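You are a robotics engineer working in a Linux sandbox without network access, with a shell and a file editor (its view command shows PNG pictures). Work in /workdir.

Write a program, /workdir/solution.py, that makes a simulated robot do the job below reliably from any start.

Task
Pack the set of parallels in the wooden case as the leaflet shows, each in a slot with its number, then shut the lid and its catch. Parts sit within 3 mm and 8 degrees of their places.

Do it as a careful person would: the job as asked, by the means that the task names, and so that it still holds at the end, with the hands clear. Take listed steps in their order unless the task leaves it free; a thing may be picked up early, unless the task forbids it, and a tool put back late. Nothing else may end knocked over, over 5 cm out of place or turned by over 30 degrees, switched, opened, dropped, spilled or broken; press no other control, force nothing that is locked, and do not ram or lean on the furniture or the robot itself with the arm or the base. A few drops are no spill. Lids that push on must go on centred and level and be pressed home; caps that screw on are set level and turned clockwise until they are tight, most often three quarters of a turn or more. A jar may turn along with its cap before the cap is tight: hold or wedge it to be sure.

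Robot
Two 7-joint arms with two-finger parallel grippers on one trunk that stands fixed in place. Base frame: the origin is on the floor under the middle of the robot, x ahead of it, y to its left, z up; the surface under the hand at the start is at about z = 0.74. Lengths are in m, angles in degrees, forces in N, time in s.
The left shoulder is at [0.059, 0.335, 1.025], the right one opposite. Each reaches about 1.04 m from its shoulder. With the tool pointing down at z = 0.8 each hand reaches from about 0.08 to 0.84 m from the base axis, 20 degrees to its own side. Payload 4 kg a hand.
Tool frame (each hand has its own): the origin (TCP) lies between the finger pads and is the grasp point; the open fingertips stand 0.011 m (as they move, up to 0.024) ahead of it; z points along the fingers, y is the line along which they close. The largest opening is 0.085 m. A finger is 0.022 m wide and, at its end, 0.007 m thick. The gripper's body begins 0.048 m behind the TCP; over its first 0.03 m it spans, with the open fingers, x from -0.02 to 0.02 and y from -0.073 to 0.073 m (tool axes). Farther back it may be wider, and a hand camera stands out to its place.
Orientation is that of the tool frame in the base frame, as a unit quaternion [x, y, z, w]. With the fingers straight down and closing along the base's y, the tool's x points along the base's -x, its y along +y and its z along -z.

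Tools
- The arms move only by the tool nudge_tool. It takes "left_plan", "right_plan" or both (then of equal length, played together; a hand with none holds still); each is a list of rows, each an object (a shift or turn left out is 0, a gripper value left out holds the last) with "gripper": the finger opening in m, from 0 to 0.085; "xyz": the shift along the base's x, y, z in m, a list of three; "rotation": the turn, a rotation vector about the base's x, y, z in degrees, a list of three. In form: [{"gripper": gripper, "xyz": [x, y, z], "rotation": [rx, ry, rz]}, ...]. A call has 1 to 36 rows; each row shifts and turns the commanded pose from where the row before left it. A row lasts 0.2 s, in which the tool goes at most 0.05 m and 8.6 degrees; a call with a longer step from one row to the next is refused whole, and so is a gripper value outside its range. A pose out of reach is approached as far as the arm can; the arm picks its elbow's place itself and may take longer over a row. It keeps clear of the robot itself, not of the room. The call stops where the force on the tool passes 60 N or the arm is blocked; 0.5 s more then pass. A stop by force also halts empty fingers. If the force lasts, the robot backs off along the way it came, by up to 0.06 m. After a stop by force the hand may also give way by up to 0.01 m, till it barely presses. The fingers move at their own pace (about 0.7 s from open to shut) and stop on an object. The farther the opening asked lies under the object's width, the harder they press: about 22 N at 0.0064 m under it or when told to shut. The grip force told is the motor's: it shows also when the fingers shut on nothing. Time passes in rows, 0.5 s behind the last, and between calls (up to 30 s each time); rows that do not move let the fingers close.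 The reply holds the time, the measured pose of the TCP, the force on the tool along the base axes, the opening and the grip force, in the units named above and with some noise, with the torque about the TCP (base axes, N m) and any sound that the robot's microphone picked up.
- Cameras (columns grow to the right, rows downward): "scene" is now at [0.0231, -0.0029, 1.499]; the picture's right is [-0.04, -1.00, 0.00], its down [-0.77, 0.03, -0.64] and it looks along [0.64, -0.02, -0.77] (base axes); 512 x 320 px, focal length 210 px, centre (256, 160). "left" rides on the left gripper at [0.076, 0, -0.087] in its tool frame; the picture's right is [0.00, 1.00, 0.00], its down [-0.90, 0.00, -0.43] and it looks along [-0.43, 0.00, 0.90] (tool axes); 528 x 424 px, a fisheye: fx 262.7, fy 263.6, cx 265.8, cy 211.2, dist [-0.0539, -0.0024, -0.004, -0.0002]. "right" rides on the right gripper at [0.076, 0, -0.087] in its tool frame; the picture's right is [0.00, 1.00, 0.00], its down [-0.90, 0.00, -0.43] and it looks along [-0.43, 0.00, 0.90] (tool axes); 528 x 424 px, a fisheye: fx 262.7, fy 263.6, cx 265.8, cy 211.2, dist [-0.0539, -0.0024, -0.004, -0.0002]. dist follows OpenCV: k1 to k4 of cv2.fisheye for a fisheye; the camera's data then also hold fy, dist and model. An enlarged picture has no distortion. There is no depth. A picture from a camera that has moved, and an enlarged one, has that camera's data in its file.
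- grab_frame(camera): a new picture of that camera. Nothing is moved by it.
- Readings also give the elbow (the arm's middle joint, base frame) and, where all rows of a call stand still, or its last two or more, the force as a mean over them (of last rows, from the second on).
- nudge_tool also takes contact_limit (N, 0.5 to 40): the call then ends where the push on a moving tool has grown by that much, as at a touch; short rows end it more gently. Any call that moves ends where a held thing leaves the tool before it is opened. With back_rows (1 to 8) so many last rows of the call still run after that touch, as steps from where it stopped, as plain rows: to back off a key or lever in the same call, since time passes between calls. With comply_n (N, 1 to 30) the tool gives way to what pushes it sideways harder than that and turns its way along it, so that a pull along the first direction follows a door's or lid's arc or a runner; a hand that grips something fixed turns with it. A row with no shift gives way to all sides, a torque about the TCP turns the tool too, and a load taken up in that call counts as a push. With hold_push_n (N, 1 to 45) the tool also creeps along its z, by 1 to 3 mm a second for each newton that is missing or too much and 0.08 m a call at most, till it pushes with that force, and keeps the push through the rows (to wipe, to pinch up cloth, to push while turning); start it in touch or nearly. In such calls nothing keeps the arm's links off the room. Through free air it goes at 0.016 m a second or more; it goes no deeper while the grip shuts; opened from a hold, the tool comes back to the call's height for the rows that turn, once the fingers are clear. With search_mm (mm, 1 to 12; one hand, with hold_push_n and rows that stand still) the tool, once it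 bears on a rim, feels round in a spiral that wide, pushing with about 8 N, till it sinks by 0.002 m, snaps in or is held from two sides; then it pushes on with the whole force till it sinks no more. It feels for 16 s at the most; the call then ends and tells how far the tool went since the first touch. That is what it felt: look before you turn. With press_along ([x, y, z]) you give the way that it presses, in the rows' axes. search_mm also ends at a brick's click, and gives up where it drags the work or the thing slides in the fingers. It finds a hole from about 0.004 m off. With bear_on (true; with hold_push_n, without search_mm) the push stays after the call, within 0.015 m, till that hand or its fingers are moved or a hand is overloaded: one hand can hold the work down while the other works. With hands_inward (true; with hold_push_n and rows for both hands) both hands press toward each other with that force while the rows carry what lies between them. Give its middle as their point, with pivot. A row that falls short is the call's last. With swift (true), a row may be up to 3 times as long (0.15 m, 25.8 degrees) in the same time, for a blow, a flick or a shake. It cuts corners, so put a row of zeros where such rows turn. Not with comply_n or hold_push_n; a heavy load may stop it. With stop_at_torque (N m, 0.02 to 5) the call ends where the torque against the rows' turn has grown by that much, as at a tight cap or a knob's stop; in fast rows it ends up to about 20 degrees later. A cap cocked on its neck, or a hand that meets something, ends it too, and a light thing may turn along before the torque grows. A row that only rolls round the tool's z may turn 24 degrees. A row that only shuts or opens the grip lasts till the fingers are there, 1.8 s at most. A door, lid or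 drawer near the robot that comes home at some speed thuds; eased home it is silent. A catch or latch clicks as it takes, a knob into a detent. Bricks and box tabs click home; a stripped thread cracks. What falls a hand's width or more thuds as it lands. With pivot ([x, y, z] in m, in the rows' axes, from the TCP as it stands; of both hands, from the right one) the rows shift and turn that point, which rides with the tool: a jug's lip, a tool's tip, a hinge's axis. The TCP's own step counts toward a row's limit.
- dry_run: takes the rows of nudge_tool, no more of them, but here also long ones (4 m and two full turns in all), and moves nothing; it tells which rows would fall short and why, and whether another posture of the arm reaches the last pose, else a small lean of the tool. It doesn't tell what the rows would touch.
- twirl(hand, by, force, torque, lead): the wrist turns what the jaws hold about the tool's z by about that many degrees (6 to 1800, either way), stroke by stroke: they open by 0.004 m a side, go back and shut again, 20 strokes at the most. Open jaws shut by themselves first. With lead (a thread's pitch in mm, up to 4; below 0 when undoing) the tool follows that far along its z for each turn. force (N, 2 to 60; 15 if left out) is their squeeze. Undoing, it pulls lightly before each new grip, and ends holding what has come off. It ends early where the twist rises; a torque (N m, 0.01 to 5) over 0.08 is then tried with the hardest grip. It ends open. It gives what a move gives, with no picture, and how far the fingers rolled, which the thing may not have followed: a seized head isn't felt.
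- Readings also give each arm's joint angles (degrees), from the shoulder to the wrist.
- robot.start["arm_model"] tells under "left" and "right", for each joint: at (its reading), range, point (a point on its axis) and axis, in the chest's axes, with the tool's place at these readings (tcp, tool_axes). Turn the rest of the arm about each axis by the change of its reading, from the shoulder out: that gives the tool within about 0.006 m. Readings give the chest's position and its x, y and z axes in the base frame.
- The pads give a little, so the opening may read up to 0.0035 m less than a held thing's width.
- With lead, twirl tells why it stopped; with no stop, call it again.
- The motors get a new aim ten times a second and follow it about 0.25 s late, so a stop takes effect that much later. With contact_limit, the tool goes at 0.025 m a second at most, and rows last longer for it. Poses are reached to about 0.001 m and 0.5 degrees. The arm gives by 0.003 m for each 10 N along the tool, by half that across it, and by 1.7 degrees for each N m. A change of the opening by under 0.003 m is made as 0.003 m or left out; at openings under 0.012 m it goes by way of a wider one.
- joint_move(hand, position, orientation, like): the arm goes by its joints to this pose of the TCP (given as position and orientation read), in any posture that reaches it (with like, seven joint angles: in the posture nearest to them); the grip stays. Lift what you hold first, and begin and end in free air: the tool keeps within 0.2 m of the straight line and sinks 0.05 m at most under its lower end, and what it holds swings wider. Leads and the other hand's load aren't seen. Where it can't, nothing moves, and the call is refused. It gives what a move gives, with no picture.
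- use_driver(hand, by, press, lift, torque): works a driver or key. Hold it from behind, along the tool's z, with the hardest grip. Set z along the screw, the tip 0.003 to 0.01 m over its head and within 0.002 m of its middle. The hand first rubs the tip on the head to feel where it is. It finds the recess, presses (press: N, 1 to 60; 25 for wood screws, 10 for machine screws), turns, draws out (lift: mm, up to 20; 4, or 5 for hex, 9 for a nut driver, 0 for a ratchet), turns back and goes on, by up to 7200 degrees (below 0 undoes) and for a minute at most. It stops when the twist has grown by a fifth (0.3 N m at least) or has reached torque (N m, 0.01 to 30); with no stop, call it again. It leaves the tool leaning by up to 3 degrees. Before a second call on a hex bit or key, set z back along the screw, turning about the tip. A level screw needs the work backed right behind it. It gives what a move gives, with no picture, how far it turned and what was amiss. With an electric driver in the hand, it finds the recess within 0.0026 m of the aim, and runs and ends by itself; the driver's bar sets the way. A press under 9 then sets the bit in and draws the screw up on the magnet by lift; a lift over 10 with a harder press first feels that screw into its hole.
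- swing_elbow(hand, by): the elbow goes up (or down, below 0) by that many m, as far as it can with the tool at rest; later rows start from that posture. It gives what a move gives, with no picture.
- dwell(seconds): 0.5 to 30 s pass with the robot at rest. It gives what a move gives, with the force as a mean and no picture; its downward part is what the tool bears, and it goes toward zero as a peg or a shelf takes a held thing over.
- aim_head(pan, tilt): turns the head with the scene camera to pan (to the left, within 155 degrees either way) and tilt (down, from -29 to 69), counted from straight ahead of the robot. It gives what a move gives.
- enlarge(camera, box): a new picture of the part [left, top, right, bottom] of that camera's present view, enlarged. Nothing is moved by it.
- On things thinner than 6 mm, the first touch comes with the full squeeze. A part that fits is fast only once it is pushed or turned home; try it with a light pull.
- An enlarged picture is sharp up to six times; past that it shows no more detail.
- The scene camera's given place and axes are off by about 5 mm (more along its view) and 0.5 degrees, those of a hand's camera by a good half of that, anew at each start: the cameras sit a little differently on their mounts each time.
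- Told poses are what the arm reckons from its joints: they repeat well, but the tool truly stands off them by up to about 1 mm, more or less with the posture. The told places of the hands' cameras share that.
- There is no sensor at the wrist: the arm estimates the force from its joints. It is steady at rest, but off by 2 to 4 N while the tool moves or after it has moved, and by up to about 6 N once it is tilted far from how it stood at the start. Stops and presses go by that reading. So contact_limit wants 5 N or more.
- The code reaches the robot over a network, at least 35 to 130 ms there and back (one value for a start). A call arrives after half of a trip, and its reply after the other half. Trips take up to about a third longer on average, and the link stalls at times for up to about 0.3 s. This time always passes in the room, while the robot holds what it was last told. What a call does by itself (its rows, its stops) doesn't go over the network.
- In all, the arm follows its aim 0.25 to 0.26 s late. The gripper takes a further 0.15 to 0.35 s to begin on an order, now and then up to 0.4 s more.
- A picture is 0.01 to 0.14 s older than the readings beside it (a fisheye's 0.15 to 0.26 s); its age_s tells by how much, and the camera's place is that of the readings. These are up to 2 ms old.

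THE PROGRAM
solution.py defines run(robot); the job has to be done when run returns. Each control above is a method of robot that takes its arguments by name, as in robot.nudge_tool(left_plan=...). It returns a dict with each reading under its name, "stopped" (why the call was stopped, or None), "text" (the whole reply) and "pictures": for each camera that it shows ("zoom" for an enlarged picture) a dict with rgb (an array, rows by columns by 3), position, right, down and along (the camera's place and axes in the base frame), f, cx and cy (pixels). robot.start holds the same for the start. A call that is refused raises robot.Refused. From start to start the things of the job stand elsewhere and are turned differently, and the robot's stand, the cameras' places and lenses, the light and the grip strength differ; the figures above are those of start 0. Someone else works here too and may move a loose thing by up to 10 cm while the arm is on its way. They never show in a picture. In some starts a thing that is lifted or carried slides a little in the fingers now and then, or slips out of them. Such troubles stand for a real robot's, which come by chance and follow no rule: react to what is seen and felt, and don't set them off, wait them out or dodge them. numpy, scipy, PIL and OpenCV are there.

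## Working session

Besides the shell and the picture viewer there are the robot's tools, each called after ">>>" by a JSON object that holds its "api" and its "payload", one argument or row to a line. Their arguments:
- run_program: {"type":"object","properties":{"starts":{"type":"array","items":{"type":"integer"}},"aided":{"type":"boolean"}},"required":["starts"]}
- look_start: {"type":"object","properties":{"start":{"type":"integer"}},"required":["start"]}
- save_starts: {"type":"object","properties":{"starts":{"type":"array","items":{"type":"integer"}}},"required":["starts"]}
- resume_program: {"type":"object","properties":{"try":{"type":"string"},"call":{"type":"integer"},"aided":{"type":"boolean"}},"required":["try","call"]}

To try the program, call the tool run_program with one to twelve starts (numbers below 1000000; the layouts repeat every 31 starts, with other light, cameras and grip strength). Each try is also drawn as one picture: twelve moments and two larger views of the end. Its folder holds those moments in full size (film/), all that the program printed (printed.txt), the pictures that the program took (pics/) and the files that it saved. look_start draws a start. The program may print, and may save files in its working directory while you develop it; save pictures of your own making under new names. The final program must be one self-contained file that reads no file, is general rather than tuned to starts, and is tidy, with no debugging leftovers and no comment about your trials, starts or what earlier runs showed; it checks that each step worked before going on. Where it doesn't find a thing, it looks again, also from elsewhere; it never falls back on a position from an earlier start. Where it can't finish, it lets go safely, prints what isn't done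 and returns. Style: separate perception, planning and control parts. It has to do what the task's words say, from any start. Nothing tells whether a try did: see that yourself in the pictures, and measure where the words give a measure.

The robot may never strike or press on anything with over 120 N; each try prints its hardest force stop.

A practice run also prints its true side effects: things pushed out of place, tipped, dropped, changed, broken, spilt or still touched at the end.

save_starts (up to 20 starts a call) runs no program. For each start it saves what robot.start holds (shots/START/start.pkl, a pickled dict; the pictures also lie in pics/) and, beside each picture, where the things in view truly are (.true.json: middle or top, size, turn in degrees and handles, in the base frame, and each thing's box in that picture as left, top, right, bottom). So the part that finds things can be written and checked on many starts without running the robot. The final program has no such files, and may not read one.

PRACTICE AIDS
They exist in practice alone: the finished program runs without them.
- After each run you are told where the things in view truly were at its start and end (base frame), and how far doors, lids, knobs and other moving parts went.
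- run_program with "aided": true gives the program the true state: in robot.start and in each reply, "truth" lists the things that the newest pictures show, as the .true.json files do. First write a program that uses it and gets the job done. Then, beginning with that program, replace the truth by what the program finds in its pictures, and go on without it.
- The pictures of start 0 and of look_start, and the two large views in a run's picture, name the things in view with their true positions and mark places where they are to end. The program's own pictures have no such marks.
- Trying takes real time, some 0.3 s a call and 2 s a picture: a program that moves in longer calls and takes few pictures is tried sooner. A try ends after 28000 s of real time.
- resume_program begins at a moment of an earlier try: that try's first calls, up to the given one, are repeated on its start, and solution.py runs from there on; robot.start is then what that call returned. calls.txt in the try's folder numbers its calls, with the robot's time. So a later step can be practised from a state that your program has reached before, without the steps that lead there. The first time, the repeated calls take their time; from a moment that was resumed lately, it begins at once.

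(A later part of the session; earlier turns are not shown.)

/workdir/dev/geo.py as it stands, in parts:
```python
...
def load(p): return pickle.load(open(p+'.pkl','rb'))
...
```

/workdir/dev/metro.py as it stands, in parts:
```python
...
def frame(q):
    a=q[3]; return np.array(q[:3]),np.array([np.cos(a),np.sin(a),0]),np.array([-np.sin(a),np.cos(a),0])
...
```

View /workdir/pics/a.png

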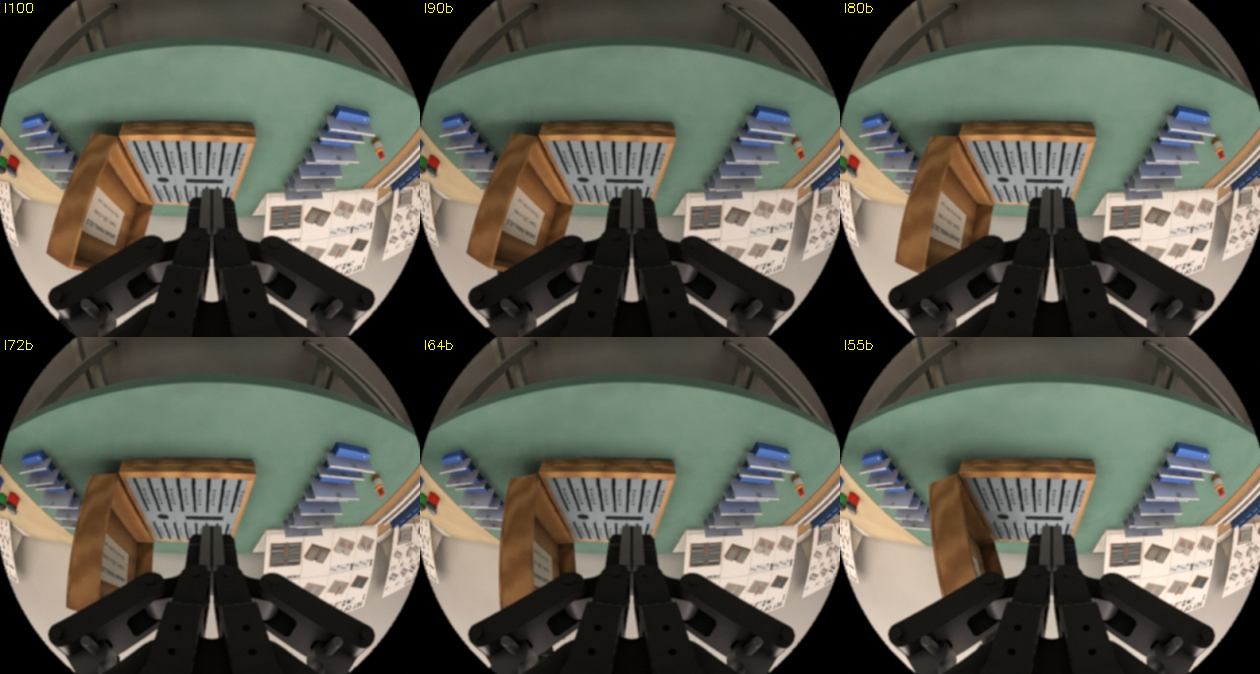

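```bash
cd /workdir; mkdir -p src; cat > src/00_head.py <<'E'
"""Packs a set of parallels into its wooden case, then shuts the lid and its catch.

The order is the leaflet's: oilstone and oil bottle, then the parallels from the tallest
pair (at the hinge) to the lowest, then the lid, then the catch.

The file has four parts: what is known of the things, perception, planning and control.
Lengths are in metres and angles in radians, but for the rows sent to the robot.
"""
import heapq
import itertools
from dataclasses import dataclass, field, replace

import cv2
import numpy as np
from scipy.optimize import least_squares
from scipy.spatial.transform import Rotation

MM = 0.001
DEG = np.pi / 180
UP = np.array([0.0, 0.0, 1.0])


class Trouble(Exception):
    """A step did not work."""


# ======================================================================================
# The things and the robot
# ======================================================================================
TABLE_Z = 0.74

# The case's frame: origin in the middle of the insert's top, x along the slots, y to the hinge.
CASE_HALF = np.array([137.5, 97.5]) * MM
CASE_HEIGHT = 28 * MM
INSERT_Z = TABLE_Z + CASE_HEIGHT
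RECESS_DEPTH = 10 * MM
SLOT_X, SLOT_PITCH, SLOT_LENGTH, SLOT_WIDTH = 73.9 * MM, 22 * MM, 101.5 * MM, 4.8 * MM
SIZES = (46, 42, 38, 34, 30, 26, 22, 18)                # the slots' numbers, from the hinge on
SLOT_Y = {size: (3.5 - row) * SLOT_PITCH for row, size in enumerate(SIZES)}
POCKET_Y, POCKET_SIZE = -27.9 * MM, (17.7 * MM, 72.2 * MM)
HOLE_Y, HOLE_RADIUS = 52 * MM, 11.8 * MM
ARROW_SIZE = (6.4 * MM, 7.0 * MM)                       # the triangles beside each number
ARROWS = np.array([[side * SLOT_X + end * 21 * MM, y - 9 * MM, 0.0]
                   for side in (-1, 1) for end in (-1, 1) for y in SLOT_Y.values()])
HINGE = np.array([0.0, 99.0, 0.3]) * MM
LID_OPEN, LID_LENGTH, LID_DEPTH, LID_WALL = 100 * DEG, 196.5 * MM, 48 * MM, 7.5 * MM
HASP_PIVOT = np.array([198.7, 18.0]) * MM               # along the lid, and up from its rim
HASP_LENGTH, HASP_WIDTH, HASP_LIP = 38 * MM, 26 * MM, 12 * MM

PLATE_LENGTH, PLATE_THICKNESS = 100 * MM, 4 * MM
RACK_FLOOR_Z, RACK_TOP_Z = TABLE_Z + 7 * MM, TABLE_Z + 15 * MM
STONE_SIZE = np.array([70.0, 16.0, 20.0]) * MM
BOTTLE_RADIUS, BOTTLE_BODY, BOTTLE_HEIGHT = 11 * MM, 25.5 * MM, 42 * MM
CAP_RADIUS, CAP_HEIGHT = 6.2 * MM, 13.5 * MM

UPPER_ARM, FOREARM, WRIST_TO_TCP = 0.4208, 0.3143, 0.3095
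FINGER_WIDTH, FULL_OPENING = 22 * MM, 85 * MM
CAMERA_PLACE = np.array([0.0763, 0.0, -0.0866])         # in the tool's frame
CAMERA_AXES = np.array([[0.0, -0.9026, -0.4305], [1.0, 0.0, 0.0], [0.0, -0.4305, 0.9026]])


def unit(v):
    return v / np.linalg.norm(v, axis=-1, keepdims=True)


def wrap(angle, period=2 * np.pi):
    return (angle + period / 2) % period - period / 2


def turn(vector):
    """The rotation matrix of a rotation vector, or of several."""
    return Rotation.from_rotvec(vector).as_matrix()


def azimuth(v):
    return np.arctan2(v[..., 1], v[..., 0])


def heading(angle):
    return np.array([np.cos(angle), np.sin(angle), 0.0])


@dataclass
class Frame:
    """A rigid frame: its origin, and its axes as columns."""
    p: np.ndarray
    R: np.ndarray = field(default_factory=lambda: np.eye(3))

    @staticmethod
    def level(x, y, z, yaw=0.0):
        return Frame(np.array([x, y, z], float), turn(yaw * UP))

    @property
    def yaw(self):
        return azimuth(self.R[:, 0])

    def __call__(self, points):
        return self.p + np.asarray(points) @ self.R.T

    def local(self, points):
        return (np.asarray(points) - self.p) @ self.R

    def __matmul__(self, other):
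        return Frame(self(other.p), self.R @ other.R)

    def inverse(self):
        return Frame(-self.p @ self.R, self.R.T)

    def shifted(self, by):
        return Frame(self.p + by, self.R)

    def turned(self, vector, about):
        spin = turn(vector)
        return Frame(about + spin @ (self.p - about), spin @ self.R)


def lid_frame(case, angle):
    """The lid opened by `angle`: origin on the hinge, axes like the case's when it is shut."""
    return case @ Frame(HINGE, turn([-angle, 0.0, 0.0]))


def tip_reach(opening):
    """How far the fingertips stand ahead of the TCP; they swing back as the fingers open."""
    link, out = 57.2 * MM, opening / 2 - 5 * MM
    return 24 * MM - 0.93 * (link - np.sqrt(link ** 2 - out ** 2))


E
cat > src/20_plan.py <<'E'
# ======================================================================================
# Planning
# ======================================================================================
# A pose is [x, y, z, yaw, lean x, lean y]: the TCP, the way the camera stands out from an
# upright tool, and the way and angle by which the fingers then swing out of the vertical.
FINGERS_DOWN = np.diag([1.0, -1.0, -1.0])
CLEARANCE = 12 * MM


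def pose_axes(poses):
    poses = np.atleast_2d(poses)
    zero = np.zeros(len(poses))
    lean = turn(np.c_[poses[:, 5], -poses[:, 4], zero])
    return lean @ turn(np.c_[zero, zero, poses[:, 3]]) @ FINGERS_DOWN


def pose_frame(pose):
    return Frame(np.array(pose[:3]), pose_axes(pose)[0])


def frame_pose(frame, near_yaw):
    along = frame.R[:, 2]
    lean = along[:2] / np.sinc(np.arccos(np.clip(-along[2], -1, 1)) / np.pi)
    yaw = azimuth(turn([-lean[1], lean[0], 0.0]) @ frame.R[:, 0])
    return np.r_[frame.p, near_yaw + wrap(yaw - near_yaw), lean]


def pose_distance(a, b):
    d = np.asarray(b) - a
    return (np.linalg.norm(d[..., :3], axis=-1) + 0.06 * np.abs(d[..., 3])
            + 0.15 * np.linalg.norm(d[..., 4:], axis=-1))


def between(a, b, step=0.012):
    return np.linspace(a, b, int(pose_distance(a, b) / step) + 2)


@dataclass
class Box:
    frame: Frame
    half: np.ndarray

    @staticmethod
    def spanning(frame, low, high):
        low, high = np.array(low, float), np.array(high, float)
        return Box(frame @ Frame((low + high) / 2), (high - low) / 2)

    def distance(self, points):
        d = np.abs(self.frame.local(points)) - self.half
        return np.linalg.norm(np.maximum(d, 0), axis=-1) + np.minimum(d.max(axis=-1), 0)

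    def balls(self, step=12 * MM):
        """Points all over the box, as balls of no radius."""
        ticks = [np.linspace(-h, h, int(2 * h / step) + 2) for h in self.half]
        points = self.frame(np.array(list(itertools.product(*ticks))))
        return np.c_[points, np.zeros(len(points))]


def lid_boxes(case, angle):
    """The hollow lid and the hasp that stands out from its front."""
    lid, x, y, z = lid_frame(case, angle), CASE_HALF[0], -LID_LENGTH, LID_DEPTH
    spans = [([-x, y, z - LID_WALL], [x, 0, z]), ([-x, y, 0], [x, y + LID_WALL, z]),
             ([-x, -LID_WALL, 0], [x, 0, z]), ([-x, y, 0], [LID_WALL - x, 0, z]),
             ([x - LID_WALL, y, 0], [x, 0, z]),
             ([-HASP_WIDTH / 2, y - HASP_LENGTH - 3 * MM, 8 * MM], [HASP_WIDTH / 2, y, 30 * MM])]
    return [Box.spanning(lid, low, high) for low, high in spans]


def hand_balls(opening):
    """The gripper, its camera and the wrist as balls [x, y, z, radius] in the tool's frame."""
    g, tip = opening / 2 / MM, tip_reach(opening) / MM
    balls = []
    for s in (-1, 1):
        for x in (-7.5, 0, 7.5):
            balls += [[x, s * (g + 3.5), tip - z, 3.5] for z in (3.5, 12, 22, 33)]
        balls += [[0, s * (g + 6), tip - z, 8] for z in (13, 23, 33)]
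        knuckle = np.array([50 + 0.25 * g, -71 - 0.3 * g])
        for t in np.linspace(0, 1, 6):
            y, z = (1 - t) * np.array([g + 10, tip - 48]) + t * knuckle
            balls += [[x, s * y, z, 12] for x in (-6, 6)]
        balls += [[x, s * (8 + 0.4 * g), -45, 10] for x in (-10, 10)]
        balls += [[50, s * y, -160, 22] for y in (10, 30)]
    balls += [[0, 0, -z, 41] for z in (90, 115, 135)]
    balls += [[0, 0, -z, 48] for z in (170, 200, 230, 260, 290, 315)]
    balls += [[84, 0, -100, 21], [60, 0, -118, 14]]
    return np.array(balls) * MM


class Reach:
    """Where one arm can put its tool, with the elbow held up, and what it would touch there."""

    def __init__(self, shoulder):
        self.shoulder = np.array(shoulder)

    def outward(self, point):
        return azimuth(np.asarray(point)[..., :3] - self.shoulder)

    def pose(self, frame):
        return frame_pose(frame, self.outward(frame.p))

    def joints(self, poses, axes):
        wrist = poses[:, :3] - WRIST_TO_TCP * axes[:, :, 2]
        span = np.linalg.norm(wrist - self.shoulder, axis=1, keepdims=True)
        along = (wrist - self.shoulder) / span
        foot = np.minimum((UPPER_ARM ** 2 - FOREARM ** 2 + span ** 2) / (2 * span), UPPER_ARM)
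        rise = np.sqrt(UPPER_ARM ** 2 - foot ** 2)
        return self.shoulder + foot * along + rise * unit(UP - along * along[:, 2:]), wrist

    def slack(self, poses):
        """The least room to a joint's end; 1 is ample, and below 0 is too near."""
        poses = np.atleast_2d(poses)
        axes = pose_axes(poses)
        elbow, wrist = self.joints(poses, axes)
        x, y, z = np.einsum('ni,nij->jn', unit(wrist - elbow), axes)
        bend, roll = np.arccos(np.clip(z, -1, 1)), np.arctan2(y, x)
        span = np.linalg.norm(wrist - self.shoulder, axis=1)
        wound = np.abs(poses[:, 3] - self.outward(wrist))
        return np.min([(0.724 - span) / 0.03, (span - 0.28) / 0.03, (112 * DEG - bend) / (10 * DEG),
                       (bend - 15 * DEG) / (10 * DEG), (160 * DEG - np.abs(roll)) / (20 * DEG),
                       (170 * DEG - wound) / (20 * DEG)], axis=0)

    def clearance(self, poses, balls, boxes):
        """The least distance of the hand's balls, and of the arm, from the boxes."""
        poses = np.atleast_2d(poses)
        axes = pose_axes(poses)
        elbow, wrist = self.joints(poses, axes)
        share = np.linspace(0, 1, 7)[:, None]
        points = np.concatenate([poses[:, None, :3] + balls[:, :3] @ axes.transpose(0, 2, 1),
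                                 elbow[:, None] + share * (wrist - elbow)[:, None],
                                 elbow[:, None] + share * (self.shoulder - elbow)[:, None]], axis=1)
        radii = np.r_[balls[:, 3], np.full(2 * len(share), 0.055)]
        return np.min([(box.distance(points) - radii).min(axis=1) for box in boxes], axis=0)

    def leaned(self, pose):
        """The pose with the least lean away from the shoulder that the arm reaches."""
        out = heading(self.outward(pose))[:2]
        poses = np.array([np.r_[pose[:4], lean * DEG * out] for lean in range(0, 50, 5)])
        slack = self.slack(poses)
        return poses[np.argmax(np.minimum(slack, 0.4))]


def find_route(reach, start, goal, balls, boxes):
    """Poses that lead from start to goal clear of the boxes, by a lazily checked roadmap."""
    ends = np.array([start, goal])
    room = np.minimum(reach.clearance(ends, balls, boxes) - 1.5 * MM, CLEARANCE)
    slack = np.minimum(reach.slack(ends) - 0.15, 0.0)
    nodes, free, random = [start, goal], {}, np.random.default_rng(1)

    def is_free(i, j):
        if (i, j) not in free:
            poses = between(nodes[i], nodes[j])
            near = pose_distance(ends[:, None], poses[None])
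            needed = np.minimum((room[:, None] + 0.15 * near).min(axis=0), CLEARANCE)
            least = min([slack[k] for k in (i, j) if k < 2], default=0.0)
            free[i, j] = (reach.slack(poses).min() >= least
                          and np.all(reach.clearance(poses, balls, boxes) >= needed))
        return free[i, j]

    def shortest():
        poses = np.array(nodes)
        to_goal = pose_distance(poses, goal)
        queue, done = [(to_goal[0], 0.0, (0,))], set()
        while queue:
            _, cost, path = heapq.heappop(queue)
            if path[-1] in done or (len(path) > 1 and not is_free(*path[-2:])):
                continue
            if path[-1] == 1:
                return [nodes[k] for k in path[1:]]
            done.add(path[-1])
            costs = cost + pose_distance(poses, nodes[path[-1]]) + 0.03
            for k in set(range(len(nodes))) - done:
                heapq.heappush(queue, (costs[k] + to_goal[k], costs[k], path + (k,)))
        return None

    if is_free(0, 1):
        return [goal]
    extra = [end + np.r_[0, 0, up, 0, 0, 0] for end in ends for up in (0.03, 0.07, 0.14, 0.25)]
    for spread in (0.08, 0.14, 0.2):
        for _ in range(70):
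            pose = start + random.random() * (goal - start)
            pose[:2] += random.normal(0, spread, 2)
            pose[2] = random.uniform(TABLE_Z + 0.12, TABLE_Z + 0.38)
            pose[3] += random.normal(0, 3 * spread)
            extra.append(reach.leaned(pose))
        extra = np.array(extra)
        usable = (reach.slack(extra) > 0) & (reach.clearance(extra, balls, boxes) > CLEARANCE)
        nodes.extend(extra[usable])
        route, extra = shortest(), []
        if route:
            return route
    raise Trouble('no clear way for the arm')


def in_sight(eye, points, boxes):
    """Whether no box lies between the eye and the points."""
    share = np.linspace(0, 0.97, 60)[:, None, None]
    line = eye + share * (np.atleast_2d(points) - eye)
    return all(box.distance(line).min() > 2 * MM for box in boxes)


def vantages(reach, now, points, height, balls, boxes, screens, yaws=None):
    """Poses from which the hand's camera looks down on the points, the handiest first."""
    points = np.atleast_2d(points)
    middle = points.mean(axis=0)
    out = reach.outward(middle)
    yaws = out + np.arange(-150, 151, 30) * DEG if yaws is None else yaws
    shifts = [np.zeros(3)] + [0.25 * height * heading(a * DEG) for a in range(0, 360, 60)]
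    poses, costs = [], []
    for yaw, lean, shift, more in itertools.product(yaws, range(0, 41, 10), shifts, (1, 1.3, 1.7)):
        eye = middle + shift + more * height * UP
        poses.append(np.r_[eye, out + wrap(yaw - out), lean * DEG * heading(out)[:2]])
        costs.append(0.003 * lean + 1.5 * np.linalg.norm(shift) + 0.4 * (more - 1))
    poses = np.array(poses)
    eyes, axes = poses[:, :3].copy(), pose_axes(poses)
    poses[:, :3] -= axes @ CAMERA_PLACE
    rays = unit((points[None] - eyes[:, None]) @ (axes @ CAMERA_AXES))
    unhidden = (rays[..., 2] > np.cos(52 * DEG)) & (np.abs(rays[..., 1] + 0.24) < 0.42)
    costs = np.array(costs) + 0.3 * pose_distance(now, poses) + 0.5 * (1 - unhidden.mean(axis=1))
    usable = np.flatnonzero((reach.slack(poses) > 0.2) & (unhidden.mean(axis=1) > 0.6))
    for k in usable[np.argsort(costs[usable])]:
        if (reach.clearance(poses[k], balls, boxes)[0] > CLEARANCE
                and in_sight(eyes[k], points, screens)):
            yield poses[k]


E
cat > src/10_see.py <<'E'
# ======================================================================================
# Perception
# ======================================================================================
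class View:
    """One picture with its camera, which sits off its told place by the frame `mount`."""

    def __init__(self, picture, mount=None, tint=None):
        self.picture, self.rgb = picture, picture['rgb']
        axes = np.array([picture['right'], picture['down'], picture['along']]).T
        self.told = Frame(np.array(picture['position']), Rotation.from_matrix(axes).as_matrix())
        self.camera = self.told if mount is None else self.told @ mount
        self.focal = np.array([picture['f'], picture.get('fy', picture['f'])])
        self.centre = np.array([picture['cx'], picture['cy']]) - 0.5
        self.lens = picture['dist'] if picture.get('model') == 'fisheye' else None
        self.tint = tint

    def pixels(self, seen):
        """The pixels of points given in the camera's frame."""
        if self.lens is None:
            return self.centre + self.focal * seen[..., :2] / np.maximum(seen[..., 2:], 1e-4)
        off = np.linalg.norm(seen[..., :2], axis=-1, keepdims=True) + 1e-9
        angle = np.minimum(np.arctan2(off, seen[..., 2:]), 1.4)
        bent = angle * np.polyval(np.r_[self.lens[::-1], 1.0], angle ** 2)
        return self.centre + self.focal * bent * seen[..., :2] / off

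    def project(self, points):
        return self.pixels(self.camera.local(points))

    def shows(self, points, border=2):
        pixels = self.project(points)
        size = np.array(self.rgb.shape[1::-1])
        return np.all((pixels > border) & (pixels < size - 1 - border), axis=-1)

    def colours(self, points):
        """The picture's colours at a two-dimensional array of points; black outside it."""
        pixels = self.project(points).astype(np.float32)
        return cv2.remap(self.rgb.astype(np.float32), pixels, None, cv2.INTER_LINEAR)


class Patch:
    """A rectangle in a frame's xy plane, as a grid on which pictures are laid flat."""

    def __init__(self, frame, half, step):
        self.frame, self.step = frame, step
        self.count = np.round(np.array(half) / step).astype(int)
        x, y = np.meshgrid(*[np.arange(-n, n + 1) * step for n in self.count])
        self.xy = np.stack([x, y], axis=-1)
        self.points = frame(np.stack([x, y, 0 * x], axis=-1))

    def point(self, column, row):
        return self.frame(np.r_[(np.array([column, row]) - self.count) * self.step, 0.0])


def brightness(rgb):
    return np.log(rgb.mean(axis=-1) + 12.0).astype(np.float32)


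def peak(scores):
    """The height of a score map's peak, and its column and row to a fraction of a cell."""
    row, column = np.unravel_index(np.argmax(scores), scores.shape)
    place = []
    for line, k in ((scores[row], column), (scores[:, column], row)):
        inner = 0 < k < len(line) - 1
        bend = 2 * line[k] - line[k - 1] - line[k + 1] if inner else 0.0
        place.append(k + (0.5 * (line[k + 1] - line[k - 1]) / bend if bend > 0 else 0.0))
    return scores[row, column], place


# ---- the case ------------------------------------------------------------------------
def insert_pattern(step):
    """The insert from above: light, with its recesses dark and its lettering grey."""
    fine = Patch(Frame(np.zeros(3)), (CASE_HALF - [12 * MM, 6 * MM]) // step * step, step / 4)
    x, y = np.abs(fine.xy[..., 0]), fine.xy[..., 1]
    shade = np.ones(x.shape, np.float32)
    for slot_y in SLOT_Y.values():
        shade[(np.abs(x - SLOT_X) < 24 * MM) & (np.abs(y - slot_y + 8.3 * MM) < 2.8 * MM)] = 0.8
        shade[(np.abs(x - SLOT_X) < SLOT_LENGTH / 2) & (np.abs(y - slot_y) < SLOT_WIDTH / 2)] = 0
    shade[(x < POCKET_SIZE[0] / 2) & (np.abs(y - POCKET_Y) < POCKET_SIZE[1] / 2)] = 0
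    shade[np.hypot(x, y - HOLE_Y) < HOLE_RADIUS] = 0
    return cv2.GaussianBlur(shade, (0, 0), 2.5)[::4, ::4]


def match_insert(view, around, half, yaws, step):
    """The best place of the insert's pattern near a frame, and how well it fits (up to 1)."""
    pattern = insert_pattern(step)
    patch = Patch(around, (half, half), step)
    flat = brightness(view.colours(patch.points))
    flat = np.clip(flat - cv2.GaussianBlur(flat, (0, 0), 20 * MM / step), -0.6, 0.3)
    middle, best = tuple(patch.count.astype(float)), (-1.0, None)
    for yaw in yaws:
        turned = cv2.warpAffine(flat, cv2.getRotationMatrix2D(middle, yaw / DEG, 1), flat.shape)
        noise = np.random.default_rng(0).normal(0, 0.01, flat.shape).astype(np.float32)
        score, place = peak(cv2.matchTemplate(turned + noise, pattern, cv2.TM_CCOEFF_NORMED))
        if score > best[0]:
            shift = (np.array(place) + np.array(pattern.shape[::-1]) // 2 - patch.count) * step
            best = score, around @ Frame.level(0, 0, 0, yaw) @ Frame(np.r_[shift, 0.0])
    return best


def find_case(view):
    """The open case anywhere on the bench, or None."""
    bench = Frame.level(0.65, 0.0, INSERT_Z)
    _, rough = match_insert(view, bench, 0.45, np.arange(0, 180, 3) * DEG, 3 * MM)
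    yaws = [side + k * DEG for side in (0, np.pi) for k in range(-3, 4)]
    score, case = match_insert(view, rough, 0.19, yaws, 1.5 * MM)
    return case if score > 0.45 else None


def find_arrows(view, case, search):
    """Which of the insert's printed triangles show near their places, and at which pixels."""
    step, (width, height) = 0.2 * MM, ARROW_SIZE
    fine = Patch(Frame(np.zeros(3)), (4.6 * MM, 4.8 * MM), step / 4)
    rise = fine.xy[..., 1] / height + 1 / 3 + 0.1
    outside = (rise < 0) | (np.abs(fine.xy[..., 0]) > width / 2 * (1 - rise))
    pattern = cv2.GaussianBlur(outside.astype(np.float32), (0, 0), 6)[::4, ::4]
    lift = np.array([0.0, 0.1 * height, 0.0])
    found, pixels = [], []
    for k in np.flatnonzero(view.shows(case(ARROWS), border=12)):
        patch = Patch(case @ Frame(ARROWS[k] + lift), fine.count * fine.step + search, step)
        scores = cv2.matchTemplate(view.colours(patch.points).mean(axis=-1), pattern,
                                   cv2.TM_CCOEFF_NORMED)
        score, place = peak(scores)
        if score > 0.85 and 0 < min(place) and max(place) < len(scores) - 1:
            middle = patch.point(*(place + np.array(pattern.shape[::-1]) // 2))
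            found.append(k)
            pixels.append(view.project(middle - case.R @ lift))
    return np.array(found, int), np.array(pixels).reshape(-1, 2)


def refine_case(view, case, search=4 * MM, least=5):
    """The case's frame to a tenth of a millimetre from an enlarged picture, or None."""
    found, pixels = find_arrows(view, case, search)
    if len(found) < least:
        return None
    scale = np.linalg.norm(case.p - view.camera.p) / view.focal[0]

    def moved(x):
        return case @ Frame.level(*x[:3], x[3])

    def misses(x):
        seen = (view.project(moved(x)(ARROWS[found])) - pixels) * scale / (0.1 * MM)
        return np.r_[seen.ravel(), (case.p[2] + x[2] - INSERT_Z) / MM]

    fit = least_squares(misses, np.zeros(4), loss='soft_l1', x_scale=MM)
    good = np.linalg.norm(fit.fun[:-1].reshape(-1, 2), axis=1) < 5
    return moved(fit.x) if good.sum() >= max(least, 0.7 * len(found)) else None


def fit_mount(views, cases):
    """How a hand's camera sits off its told place, from views of the case at several turns."""
    arrows = [find_arrows(view, case, 1.5 * MM) for view, case in zip(views, cases)]

    def frames(x):
        case = cases[0] @ Frame.level(x[6], x[7], INSERT_Z - cases[0].p[2], x[8])
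        return Frame(x[:3], turn(x[3:6])), case

    def misses(x):
        mount, case = frames(x)
        seen = [view.pixels((view.told @ mount).local(case(ARROWS[found]))) - pixels
                for view, (found, pixels) in zip(views, arrows)]
        return np.r_[np.concatenate(seen).ravel() / 0.4, x[:3] / (3 * MM), x[3:6] / (0.3 * DEG)]

    fit = least_squares(misses, np.zeros(9), loss='soft_l1', x_scale=MM)
    return (*frames(fit.x), 0.4 * np.median(np.abs(fit.fun)))


E
cat > src/30_arm.py <<'E'
# ======================================================================================
# Control
# ======================================================================================
class Arm:
    """One arm with its gripper and camera."""

    def __init__(self, robot, hand):
        self.robot, self.hand, self.reading = robot, hand, robot.start
        model = robot.start['arm_model'][hand]
        chest = Frame(np.array(robot.start['chest position']), np.array(robot.start['chest axes']).T)
        self.reach = Reach(chest(model['point'][1]))
        self.roll_sign = np.sign(np.dot(model['axis'][6], model['tool_axes'][2]))
        self.wide = View(robot.start['pictures'][hand])
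        self.mount, self.tint, self.load = None, None, None
        self.opening = self.read('grip_width')
        self.aim = self.measured_pose()

    def read(self, name):
        return np.array(self.reading[f'{self.hand}_{name}'])

    @property
    def tool(self):
        return Frame(self.read('position'), Rotation.from_quat(self.read('orientation')).as_matrix())

    def measured_pose(self):
        roll = self.roll_sign * self.read('joint angles')[6] * DEG
        return frame_pose(self.tool, self.reach.outward(self.tool.p) - roll)

    def balls(self):
        balls = hand_balls(self.opening)
        return balls if self.load is None else np.vstack([balls, self.load.balls()])

    def play(self, poses, opening=None, **options):
        """Runs one row for each pose; tells whether it got to the end without a stop."""
        for first in range(0, len(poses), 36):
            part = np.vstack([self.aim, poses[first:first + 36]])
            axes = Rotation.from_matrix(pose_axes(part))
            turns = (axes[1:] * axes[:-1].inv()).as_rotvec(degrees=True)
            rows = [{'xyz': shift.tolist(), 'rotation': spin.tolist()}
                    for shift, spin in zip(np.diff(part[:, :3], axis=0), turns)]
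            if opening is not None and first == 0:
                rows[0]['gripper'] = float(opening)
            self.reading = self.robot.nudge_tool(**{f'{self.hand}_plan': rows}, **options)
            self.aim = part[-1]
            if self.reading['stopped'] or 'out of reach' in self.reading['text']:
                self.aim = frame_pose(self.tool, self.measured_pose()[3])
                return False
        return True

    def rows_through(self, poses, speed):
        """Row poses along straight lines through the poses, eased at every corner."""
        rows, start = [], self.aim
        for goal in poses:
            d = goal - start
            count = max(np.linalg.norm(d[:3]) / (0.2 * speed),
                        (abs(d[3]) + np.linalg.norm(d[4:])) / (8 * DEG))
            count = int(np.ceil(count)) + (2 if count > 1 else 1)
            pace = np.minimum(np.minimum(np.arange(count), np.arange(count)[::-1]) + 1, 3.0)
            pace = np.minimum(pace, 2.0) / 2
            rows.extend(start + np.cumsum(pace)[:, None] / pace.sum() * d)
            start = goal
        return rows

    def follow(self, poses, speed=0.2, opening=None, rest=0, **options):
        rows = self.rows_through(poses, speed)
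        if opening is not None:
            self.opening = opening
        return self.play(np.array(rows + rows[-1:] * rest), opening, **options)

    def pose(self, frame):
        """The frame as a pose on the wrist's present winding."""
        return frame_pose(frame, self.aim[3])

    def travel(self, goal, boxes, opening=None, rest=0):
        """Goes to a pose through free air."""
        self.raise_elbow()
        balls = self.balls()
        if opening is not None:
            balls = np.vstack([balls, hand_balls(opening)])
        route = find_route(self.reach, self.aim, goal, balls, boxes)
        if not self.follow(route, 0.2 if self.load is None else 0.15, opening, rest):
            raise Trouble(f'the {self.hand} arm was stopped on its way: {self.reading["stopped"]}')

    def raise_elbow(self):
        poses = self.aim[None]
        sag = self.reach.joints(poses, pose_axes(poses))[0][0, 2] - self.read('elbow')[2]
        if sag > 0.025:
            self.reading = self.robot.swing_elbow(hand=self.hand, by=float(sag))

    def grip(self, opening):
        self.opening = opening
        self.play(np.array([self.aim] * 2), opening)
        return self.read('grip_width')

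    def view(self, picture):
        return View(picture, self.mount, self.tint)

    def look(self):
        return self.view(self.robot.grab_frame(camera=self.hand)['pictures'][self.hand])

    def zoom(self, points):
        """An enlarged picture of the points."""
        camera = self.tool @ Frame(CAMERA_PLACE, CAMERA_AXES)
        camera = camera if self.mount is None else camera @ self.mount
        pixels = self.wide.pixels(camera.local(points))
        size = np.array(self.wide.rgb.shape[1::-1])
        low, high = np.clip(pixels.min(axis=0), 0, size), np.clip(pixels.max(axis=0), 0, size)
        half = np.clip((high - low).max() / 2 + 4, 30, size.min() / 2 - 1)
        middle = np.clip((low + high) / 2, half, size - half)
        box = [int(v) for v in np.r_[middle - half, middle + half]]
        return self.view(self.robot.enlarge(camera=self.hand, box=box)['pictures']['zoom'])


E
cat > dev/build.sh <<'E'
#!/bin/bash
# build.sh [extra files...]: joins src/*.py (+ extras) into solution.py
cd /workdir; cat src/*.py "$@" > solution.py; python3 -m py_compile solution.py && wc -l solution.py
E
chmod +x dev/build.sh
cat > dev/exp1.py <<'E'
import pickle, time
def run(robot):
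    arms={h:Arm(robot,h) for h in('left','right')}
    TABLE=[Box.spanning(Frame(np.zeros(3)),[0.2,-1,0],[1.5,1,TABLE_Z])]
    SKY=TABLE+[Box.spanning(Frame(np.zeros(3)),[0.35,-0.45,0],[1.5,0.6,1.03])]
    def eye(arm,x,y,z,lean):
        out=arm.reach.outward([x,y,z]); pose=np.r_[x,y,z,0,lean*DEG*heading(out)[:2]]
        pose[:3]-=pose_axes(pose)[0]@CAMERA_PLACE; return pose
    for h,a in arms.items():
        s=1 if h=='left' else -1
        up=a.aim.copy(); up[2]=1.10; a.follow([up,eye(a,0.58,0.33*s,1.19,5)],rest=1); print(a.reading['time_s'],a.reading['stopped'],a.read('joint angles'),a.read('elbow'),a.reach.slack(a.aim)); a.look()
    L=arms['left']; home={h:a.aim.copy() for h,a in arms.items()}
    L.travel(eye(L,0.68,0.02,1.18,15),SKY,rest=1); print(L.read('joint angles'),L.reach.slack(L.aim))
    t=time.process_time(); case=find_case(L.look()); print(case.p,case.yaw/DEG,time.process_time()-t)
    for h,a in arms.items():
        lid=lid_boxes(case,LID_OPEN)
        boxes=TABLE+lid+[Box.spanning(Frame(np.zeros(3)),[0.3,-0.6,0],[1.5,0.6,0.82])]
        pts=case(ARROWS[[0,7,24,31]]*1.15)
        views=[];cases=[]
        out=a.reach.outward(case.p)
        for yaws in (np.array([60,80,100,120]),-np.array([60,80,100,120]),np.array([-20,0,20])):
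            t=time.process_time()
            pose=next(vantages(a.reach,a.aim,pts,0.24,a.balls(),boxes,lid,out+yaws*DEG))
            a.travel(pose,boxes,rest=2)
            v=a.zoom(pts)
            sc,c=match_insert(v,case,0.15,np.arange(-2,2.1,0.5)*DEG,1*MM); c2=refine_case(v,c)
            print(h,a.reading['time_s'],pose.round(3),a.read('joint angles'),sc,c2.p.round(4),round(c2.yaw/DEG,2),time.process_time()-t)
            views.append(v);cases.append(c2)
        for sel in ([0,1],[0,1,2]):
            m,c,e=fit_mount([views[i] for i in sel],[cases[i] for i in sel]); print('mount',(m.p*1000).round(2),Rotation.from_matrix(m.R).as_rotvec(degrees=True).round(2),c.p.round(4),round(c.yaw/DEG,2),e)
        pickle.dump(([v.picture for v in views],[(c.p,c.R) for c in cases]),open(f'cal_{h}.pkl','wb'))
        a.travel(home[h],boxes)
E
dev/build.sh dev/exp1.py
```

```text
663 solution.py
```

>>> {"api": "run_program", "payload": {
  "starts": [19,7,5],
  "aided": true
}}

```text
start 19: the program ran to its end; ended at 50 s after 20 calls; force stops 0; side effects: none; picture: runs/007_start19/film.png
truly, at the start (base frame, m): wooden case middle [0.774, -0.021, 0.754], turned 102.0 degrees; steel parallel middle [0.486, 0.245, 0.76], turned -90.0 degrees; steel parallel middle [0.518, 0.245, 0.756], turned -90.0 degrees; steel parallel middle [0.55, 0.245, 0.766], turned -90.0 degrees; steel parallel middle [0.582, 0.245, 0.758], turned -90.0 degrees; steel parallel middle [0.614, 0.245, 0.764], turned -90.0 degrees; steel parallel middle [0.646, 0.245, 0.77], turned -90.0 degrees; steel parallel middle [0.678, 0.245, 0.762], turned -90.0 degrees; steel parallel middle [0.71, 0.245, 0.768], turned -90.0 degrees; steel parallel middle [0.486, -0.295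, 0.758], turned -90.0 degrees; steel parallel middle [0.518, -0.295, 0.762], turned -90.0 degrees; steel parallel middle [0.55, -0.295, 0.756], turned -90.0 degrees; steel parallel middle [0.582, -0.295, 0.768], turned -90.0 degrees; steel parallel middle [0.614, -0.295, 0.76], turned -90.0 degrees; steel parallel middle [0.646, -0.295, 0.766], turned -90.0 degrees; steel parallel middle [0.678, -0.295, 0.77], turned -90.0 degrees
truly, at the end (base frame, m): wooden case middle [0.774, -0.021, 0.754], turned 102.0 degrees; steel parallel middle [0.486, 0.245, 0.76], turned -90.0 degrees; steel parallel middle [0.518, 0.245, 0.756], turned -90.0 degrees; steel parallel middle [0.55, 0.245, 0.766], turned -90.0 degrees; steel parallel middle [0.582, 0.245, 0.758], turned -90.0 degrees; steel parallel middle [0.614, 0.245, 0.764], turned -90.0 degrees; steel parallel middle [0.646, 0.245, 0.77], turned -90.0 degrees; steel parallel middle [0.678, 0.245, 0.762], turned -90.0 degrees; steel parallel middle [0.71, 0.245, 0.768], turned -90.0 degrees; steel parallel middle [0.486, -0.295, 0.758], turned -90.0 degrees; steel parallel middle [0.518, -0.295, 0.762], turned -90.0 degrees; steel parallel middle [0.55, -0.295, 0.756], turned -90.0 degrees; steel parallel middle [0.582, -0.295, 0.768], turned -90.0 degrees; steel parallel middle [0.614, -0.295, 0.76], turned -90.0 degrees; steel parallel middle [0.646, -0.295, 0.766], turned -90.0 degrees; steel parallel middle [0.678, -0.295, 0.77], turned -90.0 degrees
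6.8 None [ 2.2 15.1  3.1 79.5 -0.7 80.4  0.9] [0.1701 0.331  1.431 ] [3.15872337]
13.8 None [-11.7  16.1 -15.8  79.    4.5  80.5  -4.1] [ 0.1721 -0.3589  1.4288] [3.15361963]
[ 29.4  37.6  -1.2  48.7   1.5  78.7 -30.3] [1.68090467]
[ 0.77017106 -0.02138703  0.768     ] 102.0 0.361908279
left 19.7 [ 0.715 -0.023  0.913  0.582  0.313 -0.154] [ 30.8  52.4   5.6  51.9  -4.7  55.9 -59.4] 0.8526081 [ 0.7693 -0.021   0.774 ] 102.03 0.24305742799999996
left 24.6 [ 0.804  0.043  0.914 -1.512  0.313 -0.154] [ 16.9  64.3 -16.5  27.9  14.4  68.7  61.9] 0.8321619 [ 0.7677 -0.0218  0.7738] 102.06 0.24334216799999986
left 27.4 [ 0.758  0.021  0.902 -0.814  0.313 -0.154] [20.3 56.5 -9.5 46.3  8.7 57.4 19.3] 0.8461307 [ 0.7679 -0.0218  0.7737] 102.04 0.20374434600000013
mount [-0.43 -1.7   5.94] [ 0.05 -0.05  0.02] [ 0.7702 -0.0218  0.768 ] 102.0 0.06936609851074138
mount [-0.86 -1.92  5.85] [ 0.09 -0.25  0.76] [ 0.7704 -0.021   0.768 ] 101.27 0.10003799062950236
right 36.3 [ 0.766 -0.081  0.922  1.811  0.32   0.14 ] [  7.7  56.3 -31.6  48.3  29.2  60.9  71.5] 0.8600066 [ 0.7756 -0.0218  0.7676] 101.98 0.2594632699999999
right 42.3 [ 0.722 -0.002  0.92  -0.981  0.16   0.07 ] [ 25.6  62.4  -4.1  26.8   4.2  81.  -83.7] 0.8698544 [ 0.7708 -0.0219  0.7662] 102.05 0.19208013800000012
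right 45.6 [ 0.719 -0.018  0.91   0.066  0.16   0.07 ] [ 22.2  60.3 -12.2  34.1  11.4  76.3 -25.2] 0.8579143 [ 0.7723 -0.0233  0.7661] 101.98 0.19633114200000001
mount [-2.19  0.15 -1.43] [ 0.09 -0.06  0.13] [ 0.7729 -0.0215  0.768 ] 101.87 0.07509048331425616
mount [-2.63 -0.08 -1.74] [ 0.04  0.15 -0.09] [ 0.7729 -0.0215  0.768 ] 102.14 0.17326029321426972

start 7: the program ran to its end; ended at 52 s after 20 calls; force stops 0; side effects: none; picture: runs/007_start7/film.png
truly, at the start (base frame, m): wooden case middle [0.62, 0.006, 0.754], turned -12.0 degrees; steel parallel middle [0.486, 0.295, 0.76], turned -90.0 degrees; steel parallel middle [0.518, 0.295, 0.756], turned -90.0 degrees; steel parallel middle [0.55, 0.295, 0.766], turned -90.0 degrees; steel parallel middle [0.582, 0.295, 0.758], turned -90.0 degrees; steel parallel middle [0.614, 0.295, 0.764], turned -90.0 degrees; steel parallel middle [0.646, 0.295, 0.77], turned -90.0 degrees; steel parallel middle [0.678, 0.295, 0.762], turned -90.0 degrees; steel parallel middle [0.71, 0.295, 0.768], turned -90.0 degrees; steel parallel middle [0.486, -0.245, 0.758], turned -90.0 degrees; steel parallel middle [0.518, -0.245, 0.762], turned -90.0 degrees; steel parallel middle [0.55, -0.245, 0.756], turned -90.0 degrees; steel parallel middle [0.582, -0.245, 0.768], turned -90.0 degrees; steel parallel middle [0.614, -0.245, 0.76], turned -90.0 degrees; steel parallel middle [0.646, -0.245, 0.766], turned -90.0 degrees; steel parallel middle [0.678, -0.245, 0.77], turned -90.0 degrees
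truly, at the end (base frame, m): wooden case middle [0.62, 0.006, 0.754], turned -12.0 degrees; steel parallel middle [0.486, 0.295, 0.76], turned -90.0 degrees; steel parallel middle [0.518, 0.295, 0.756], turned -90.0 degrees; steel parallel middle [0.55, 0.295, 0.766], turned -90.0 degrees; steel parallel middle [0.582, 0.295, 0.758], turned -90.0 degrees; steel parallel middle [0.614, 0.295, 0.764], turned -90.0 degrees; steel parallel middle [0.646, 0.295, 0.77], turned -90.0 degrees; steel parallel middle [0.678, 0.295, 0.762], turned -90.0 degrees; steel parallel middle [0.71, 0.295, 0.768], turned -90.0 degrees; steel parallel middle [0.486, -0.245, 0.758], turned -90.0 degrees; steel parallel middle [0.518, -0.245, 0.762], turned -90.0 degrees; steel parallel middle [0.55, -0.245, 0.756], turned -90.0 degrees; steel parallel middle [0.582, -0.245, 0.768], turned -90.0 degrees; steel parallel middle [0.614, -0.245, 0.76], turned -90.0 degrees; steel parallel middle [0.646, -0.245, 0.766], turned -90.0 degrees; steel parallel middle [0.678, -0.245, 0.77], turned -90.0 degrees
6.8 None [-4.9 15.6 -6.5 79.   2.  80.6 -1.4] [0.171  0.3451 1.4301] [3.15204251]
13.6 None [-2.  15.4 -2.5 79.2  0.5 80.4 -0.4] [ 0.1708 -0.339   1.4299] [3.15696223]
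[ 26.3  37.9  -8.8  48.8   7.1  78.8 -33.2] [1.66950084]
[0.6173392  0.01143737 0.768     ] -12.000000000000004 0.334616778
left 20.5 [ 0.619 -0.018  0.921  1.22   0.    -0.   ] [  33.7   55.1    5.5   41.    -4.3   84.1 -100. ] 0.9467487 [0.6196 0.0055 0.7684] -11.64 0.185388392
left 26.1 [ 0.645  0.026  0.921 -1.573  0.    -0.   ] [ 20.4  57.4 -24.   39.9  20.3  85.5  54.6] 0.94777477 [0.6213 0.0151 0.7685] -11.6 0.17546783499999996
left 30.1 [ 0.554  0.006  0.91  -0.177  0.15  -0.09 ] [ 29.1  37.8  -7.1  79.5   6.1  52.9 -27.6] 0.8321939 [0.6165 0.011  0.7677] -11.63 0.18153284800000002
mount [-0.25 -4.97 -1.77] [-0.07  0.04  0.02] [0.6213 0.0102 0.768 ] -11.62 0.05769017890878558
mount [-0.29 -4.86 -1.73] [-0.05  0.06  0.  ] [0.6213 0.0102 0.768 ] -11.61 0.05635226074298316
right 38.0 [ 0.588 -0.023  0.921  1.604  0.     0.   ] [ 20.7  49.  -22.5  57.2  17.4  76.8  51.8] 0.92274827 [0.6238 0.0061 0.7695] -11.85 0.15179252599999993
right 44.1 [ 0.583  0.026  0.921 -1.538  0.     0.   ] [  40.7   50.7   17.1   51.2  -13.3   79.7 -115.2] 0.93476284 [0.6191 0.0096 0.7693] -11.8 0.18515545200000005
right 48.4 [ 0.541 -0.014  0.921  0.208  0.     0.   ] [ 30.4  41.9  -5.5  68.2   4.   70.  -23.9] 0.88201594 [0.6202 0.0051 0.7695] -11.81 0.18833890399999986
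mount [-1.57 -2.62  0.37] [-0.09 -0.14 -0.05] [0.6215 0.0078 0.768 ] -11.83 0.062412554616728746
mount [-2.07 -2.54  0.39] [-0.07  0.06 -0.41] [0.6214 0.0081 0.768 ] -11.42 0.06722398344585656

start 5: the program ran to its end; ended at 52 s after 20 calls; force stops 0; side effects: none; picture: runs/007_start5/film.png
truly, at the start (base frame, m): wooden case middle [0.692, 0.086, 0.754], turned 178.0 degrees; steel parallel middle [0.536, 0.345, 0.76], turned -90.0 degrees; steel parallel middle [0.568, 0.345, 0.756], turned -90.0 degrees; steel parallel middle [0.6, 0.345, 0.766], turned -90.0 degrees; steel parallel middle [0.632, 0.345, 0.758], turned -90.0 degrees; steel parallel middle [0.664, 0.345, 0.764], turned -90.0 degrees; steel parallel middle [0.696, 0.345, 0.77], turned -90.0 degrees; steel parallel middle [0.728, 0.345, 0.762], turned -90.0 degrees; steel parallel middle [0.76, 0.345, 0.768], turned -90.0 degrees; steel parallel middle [0.536, -0.195, 0.758], turned -90.0 degrees; steel parallel middle [0.568, -0.195, 0.762], turned -90.0 degrees; steel parallel middle [0.6, -0.195, 0.756], turned -90.0 degrees; steel parallel middle [0.632, -0.195, 0.768], turned -90.0 degrees; steel parallel middle [0.664, -0.195, 0.76], turned -90.0 degrees; steel parallel middle [0.696, -0.195, 0.766], turned -90.0 degrees; steel parallel middle [0.728, -0.195, 0.77], turned -90.0 degrees
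truly, at the end (base frame, m): wooden case middle [0.692, 0.086, 0.754], turned 178.0 degrees; steel parallel middle [0.536, 0.345, 0.76], turned -90.0 degrees; steel parallel middle [0.568, 0.345, 0.756], turned -90.0 degrees; steel parallel middle [0.6, 0.345, 0.766], turned -90.0 degrees; steel parallel middle [0.632, 0.345, 0.758], turned -90.0 degrees; steel parallel middle [0.664, 0.345, 0.764], turned -90.0 degrees; steel parallel middle [0.696, 0.345, 0.77], turned -90.0 degrees; steel parallel middle [0.728, 0.345, 0.762], turned -90.0 degrees; steel parallel middle [0.76, 0.345, 0.768], turned -90.0 degrees; steel parallel middle [0.536, -0.195, 0.758], turned -90.0 degrees; steel parallel middle [0.568, -0.195, 0.762], turned -90.0 degrees; steel parallel middle [0.6, -0.195, 0.756], turned -90.0 degrees; steel parallel middle [0.632, -0.195, 0.768], turned -90.0 degrees; steel parallel middle [0.664, -0.195, 0.76], turned -90.0 degrees; steel parallel middle [0.696, -0.195, 0.766], turned -90.0 degrees; steel parallel middle [0.728, -0.195, 0.77], turned -90.0 degrees
7.0 None [-12.4  16.  -17.1  79.2   5.1  80.2  -4.6] [0.171  0.3601 1.43  ] [3.15074866]
14.1 None [ 3.5 15.   5.3 79.7 -1.6 80.2  1.7] [ 0.169 -0.329  1.431] [3.16705945]
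[ 22.5  39.2 -18.8  47.5  14.3  80.1 -36.6] [1.64200953]
[0.69483659 0.08381403 0.768     ] 179.0 0.319091366
left 21.5 [ 0.65   0.071  0.921  1.37   0.    -0.   ] [  22.5   52.7   -3.1   46.4    2.5   81.1 -103.6] 0.87857544 [0.6923 0.0863 0.7653] 178.51 0.179811999
left 27.2 [ 0.654  0.118  0.921 -1.422  0.    -0.   ] [  7.1  54.  -34.8  51.1  28.   81.4  47.6] 0.8359432 [0.6918 0.0844 0.765 ] 178.54 0.19043421599999988
left 31.3 [ 0.634  0.09   0.91  -0.026  0.163 -0.062] [ 13.6  42.9 -17.9  71.5  15.5  57.5 -31.6] 0.7984257 [0.6936 0.0849 0.7651] 178.53 0.17656325500000003
mount [ 0.25  0.96 -2.46] [-0.26 -0.09 -0.05] [0.6918 0.0854 0.768 ] 178.54 0.055941852797019465
mount [-0.07  0.95 -2.63] [-0.29  0.01 -0.21] [0.6919 0.0855 0.768 ] 178.72 0.125958486706221
right 39.6 [0.653 0.027 0.916 1.631 0.145 0.098] [ 24.2  52.6 -16.7  50.2  13.9  68.6  56.2] 0.9030436 [0.6935 0.0842 0.7727] 178.32 0.2977351990000001
right 44.7 [ 0.653  0.146  0.986 -0.463  0.289  0.196] [ 41.3  53.6   7.2  35.8  -4.9  71.  -63.6] 0.9394314 [0.6901 0.0795 0.7711] 178.4 0.176874027
right 47.8 [0.634 0.085 0.982 0.235 0.145 0.098] [ 35.7  53.4   0.1  34.3   0.   82.1 -22.2] 0.9077225 [0.6924 0.0802 0.7719] 178.35 0.18534417199999975
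mount [-2.23 -0.05  4.4 ] [ 0.17 -0.12  0.01] [0.6915 0.0833 0.768 ] 178.29 0.09261324748513289
mount [-2.02  0.15  4.32] [ 0.21 -0.19  0.02] [0.6915 0.0833 0.768 ] 178.26 0.08936759997777699
```

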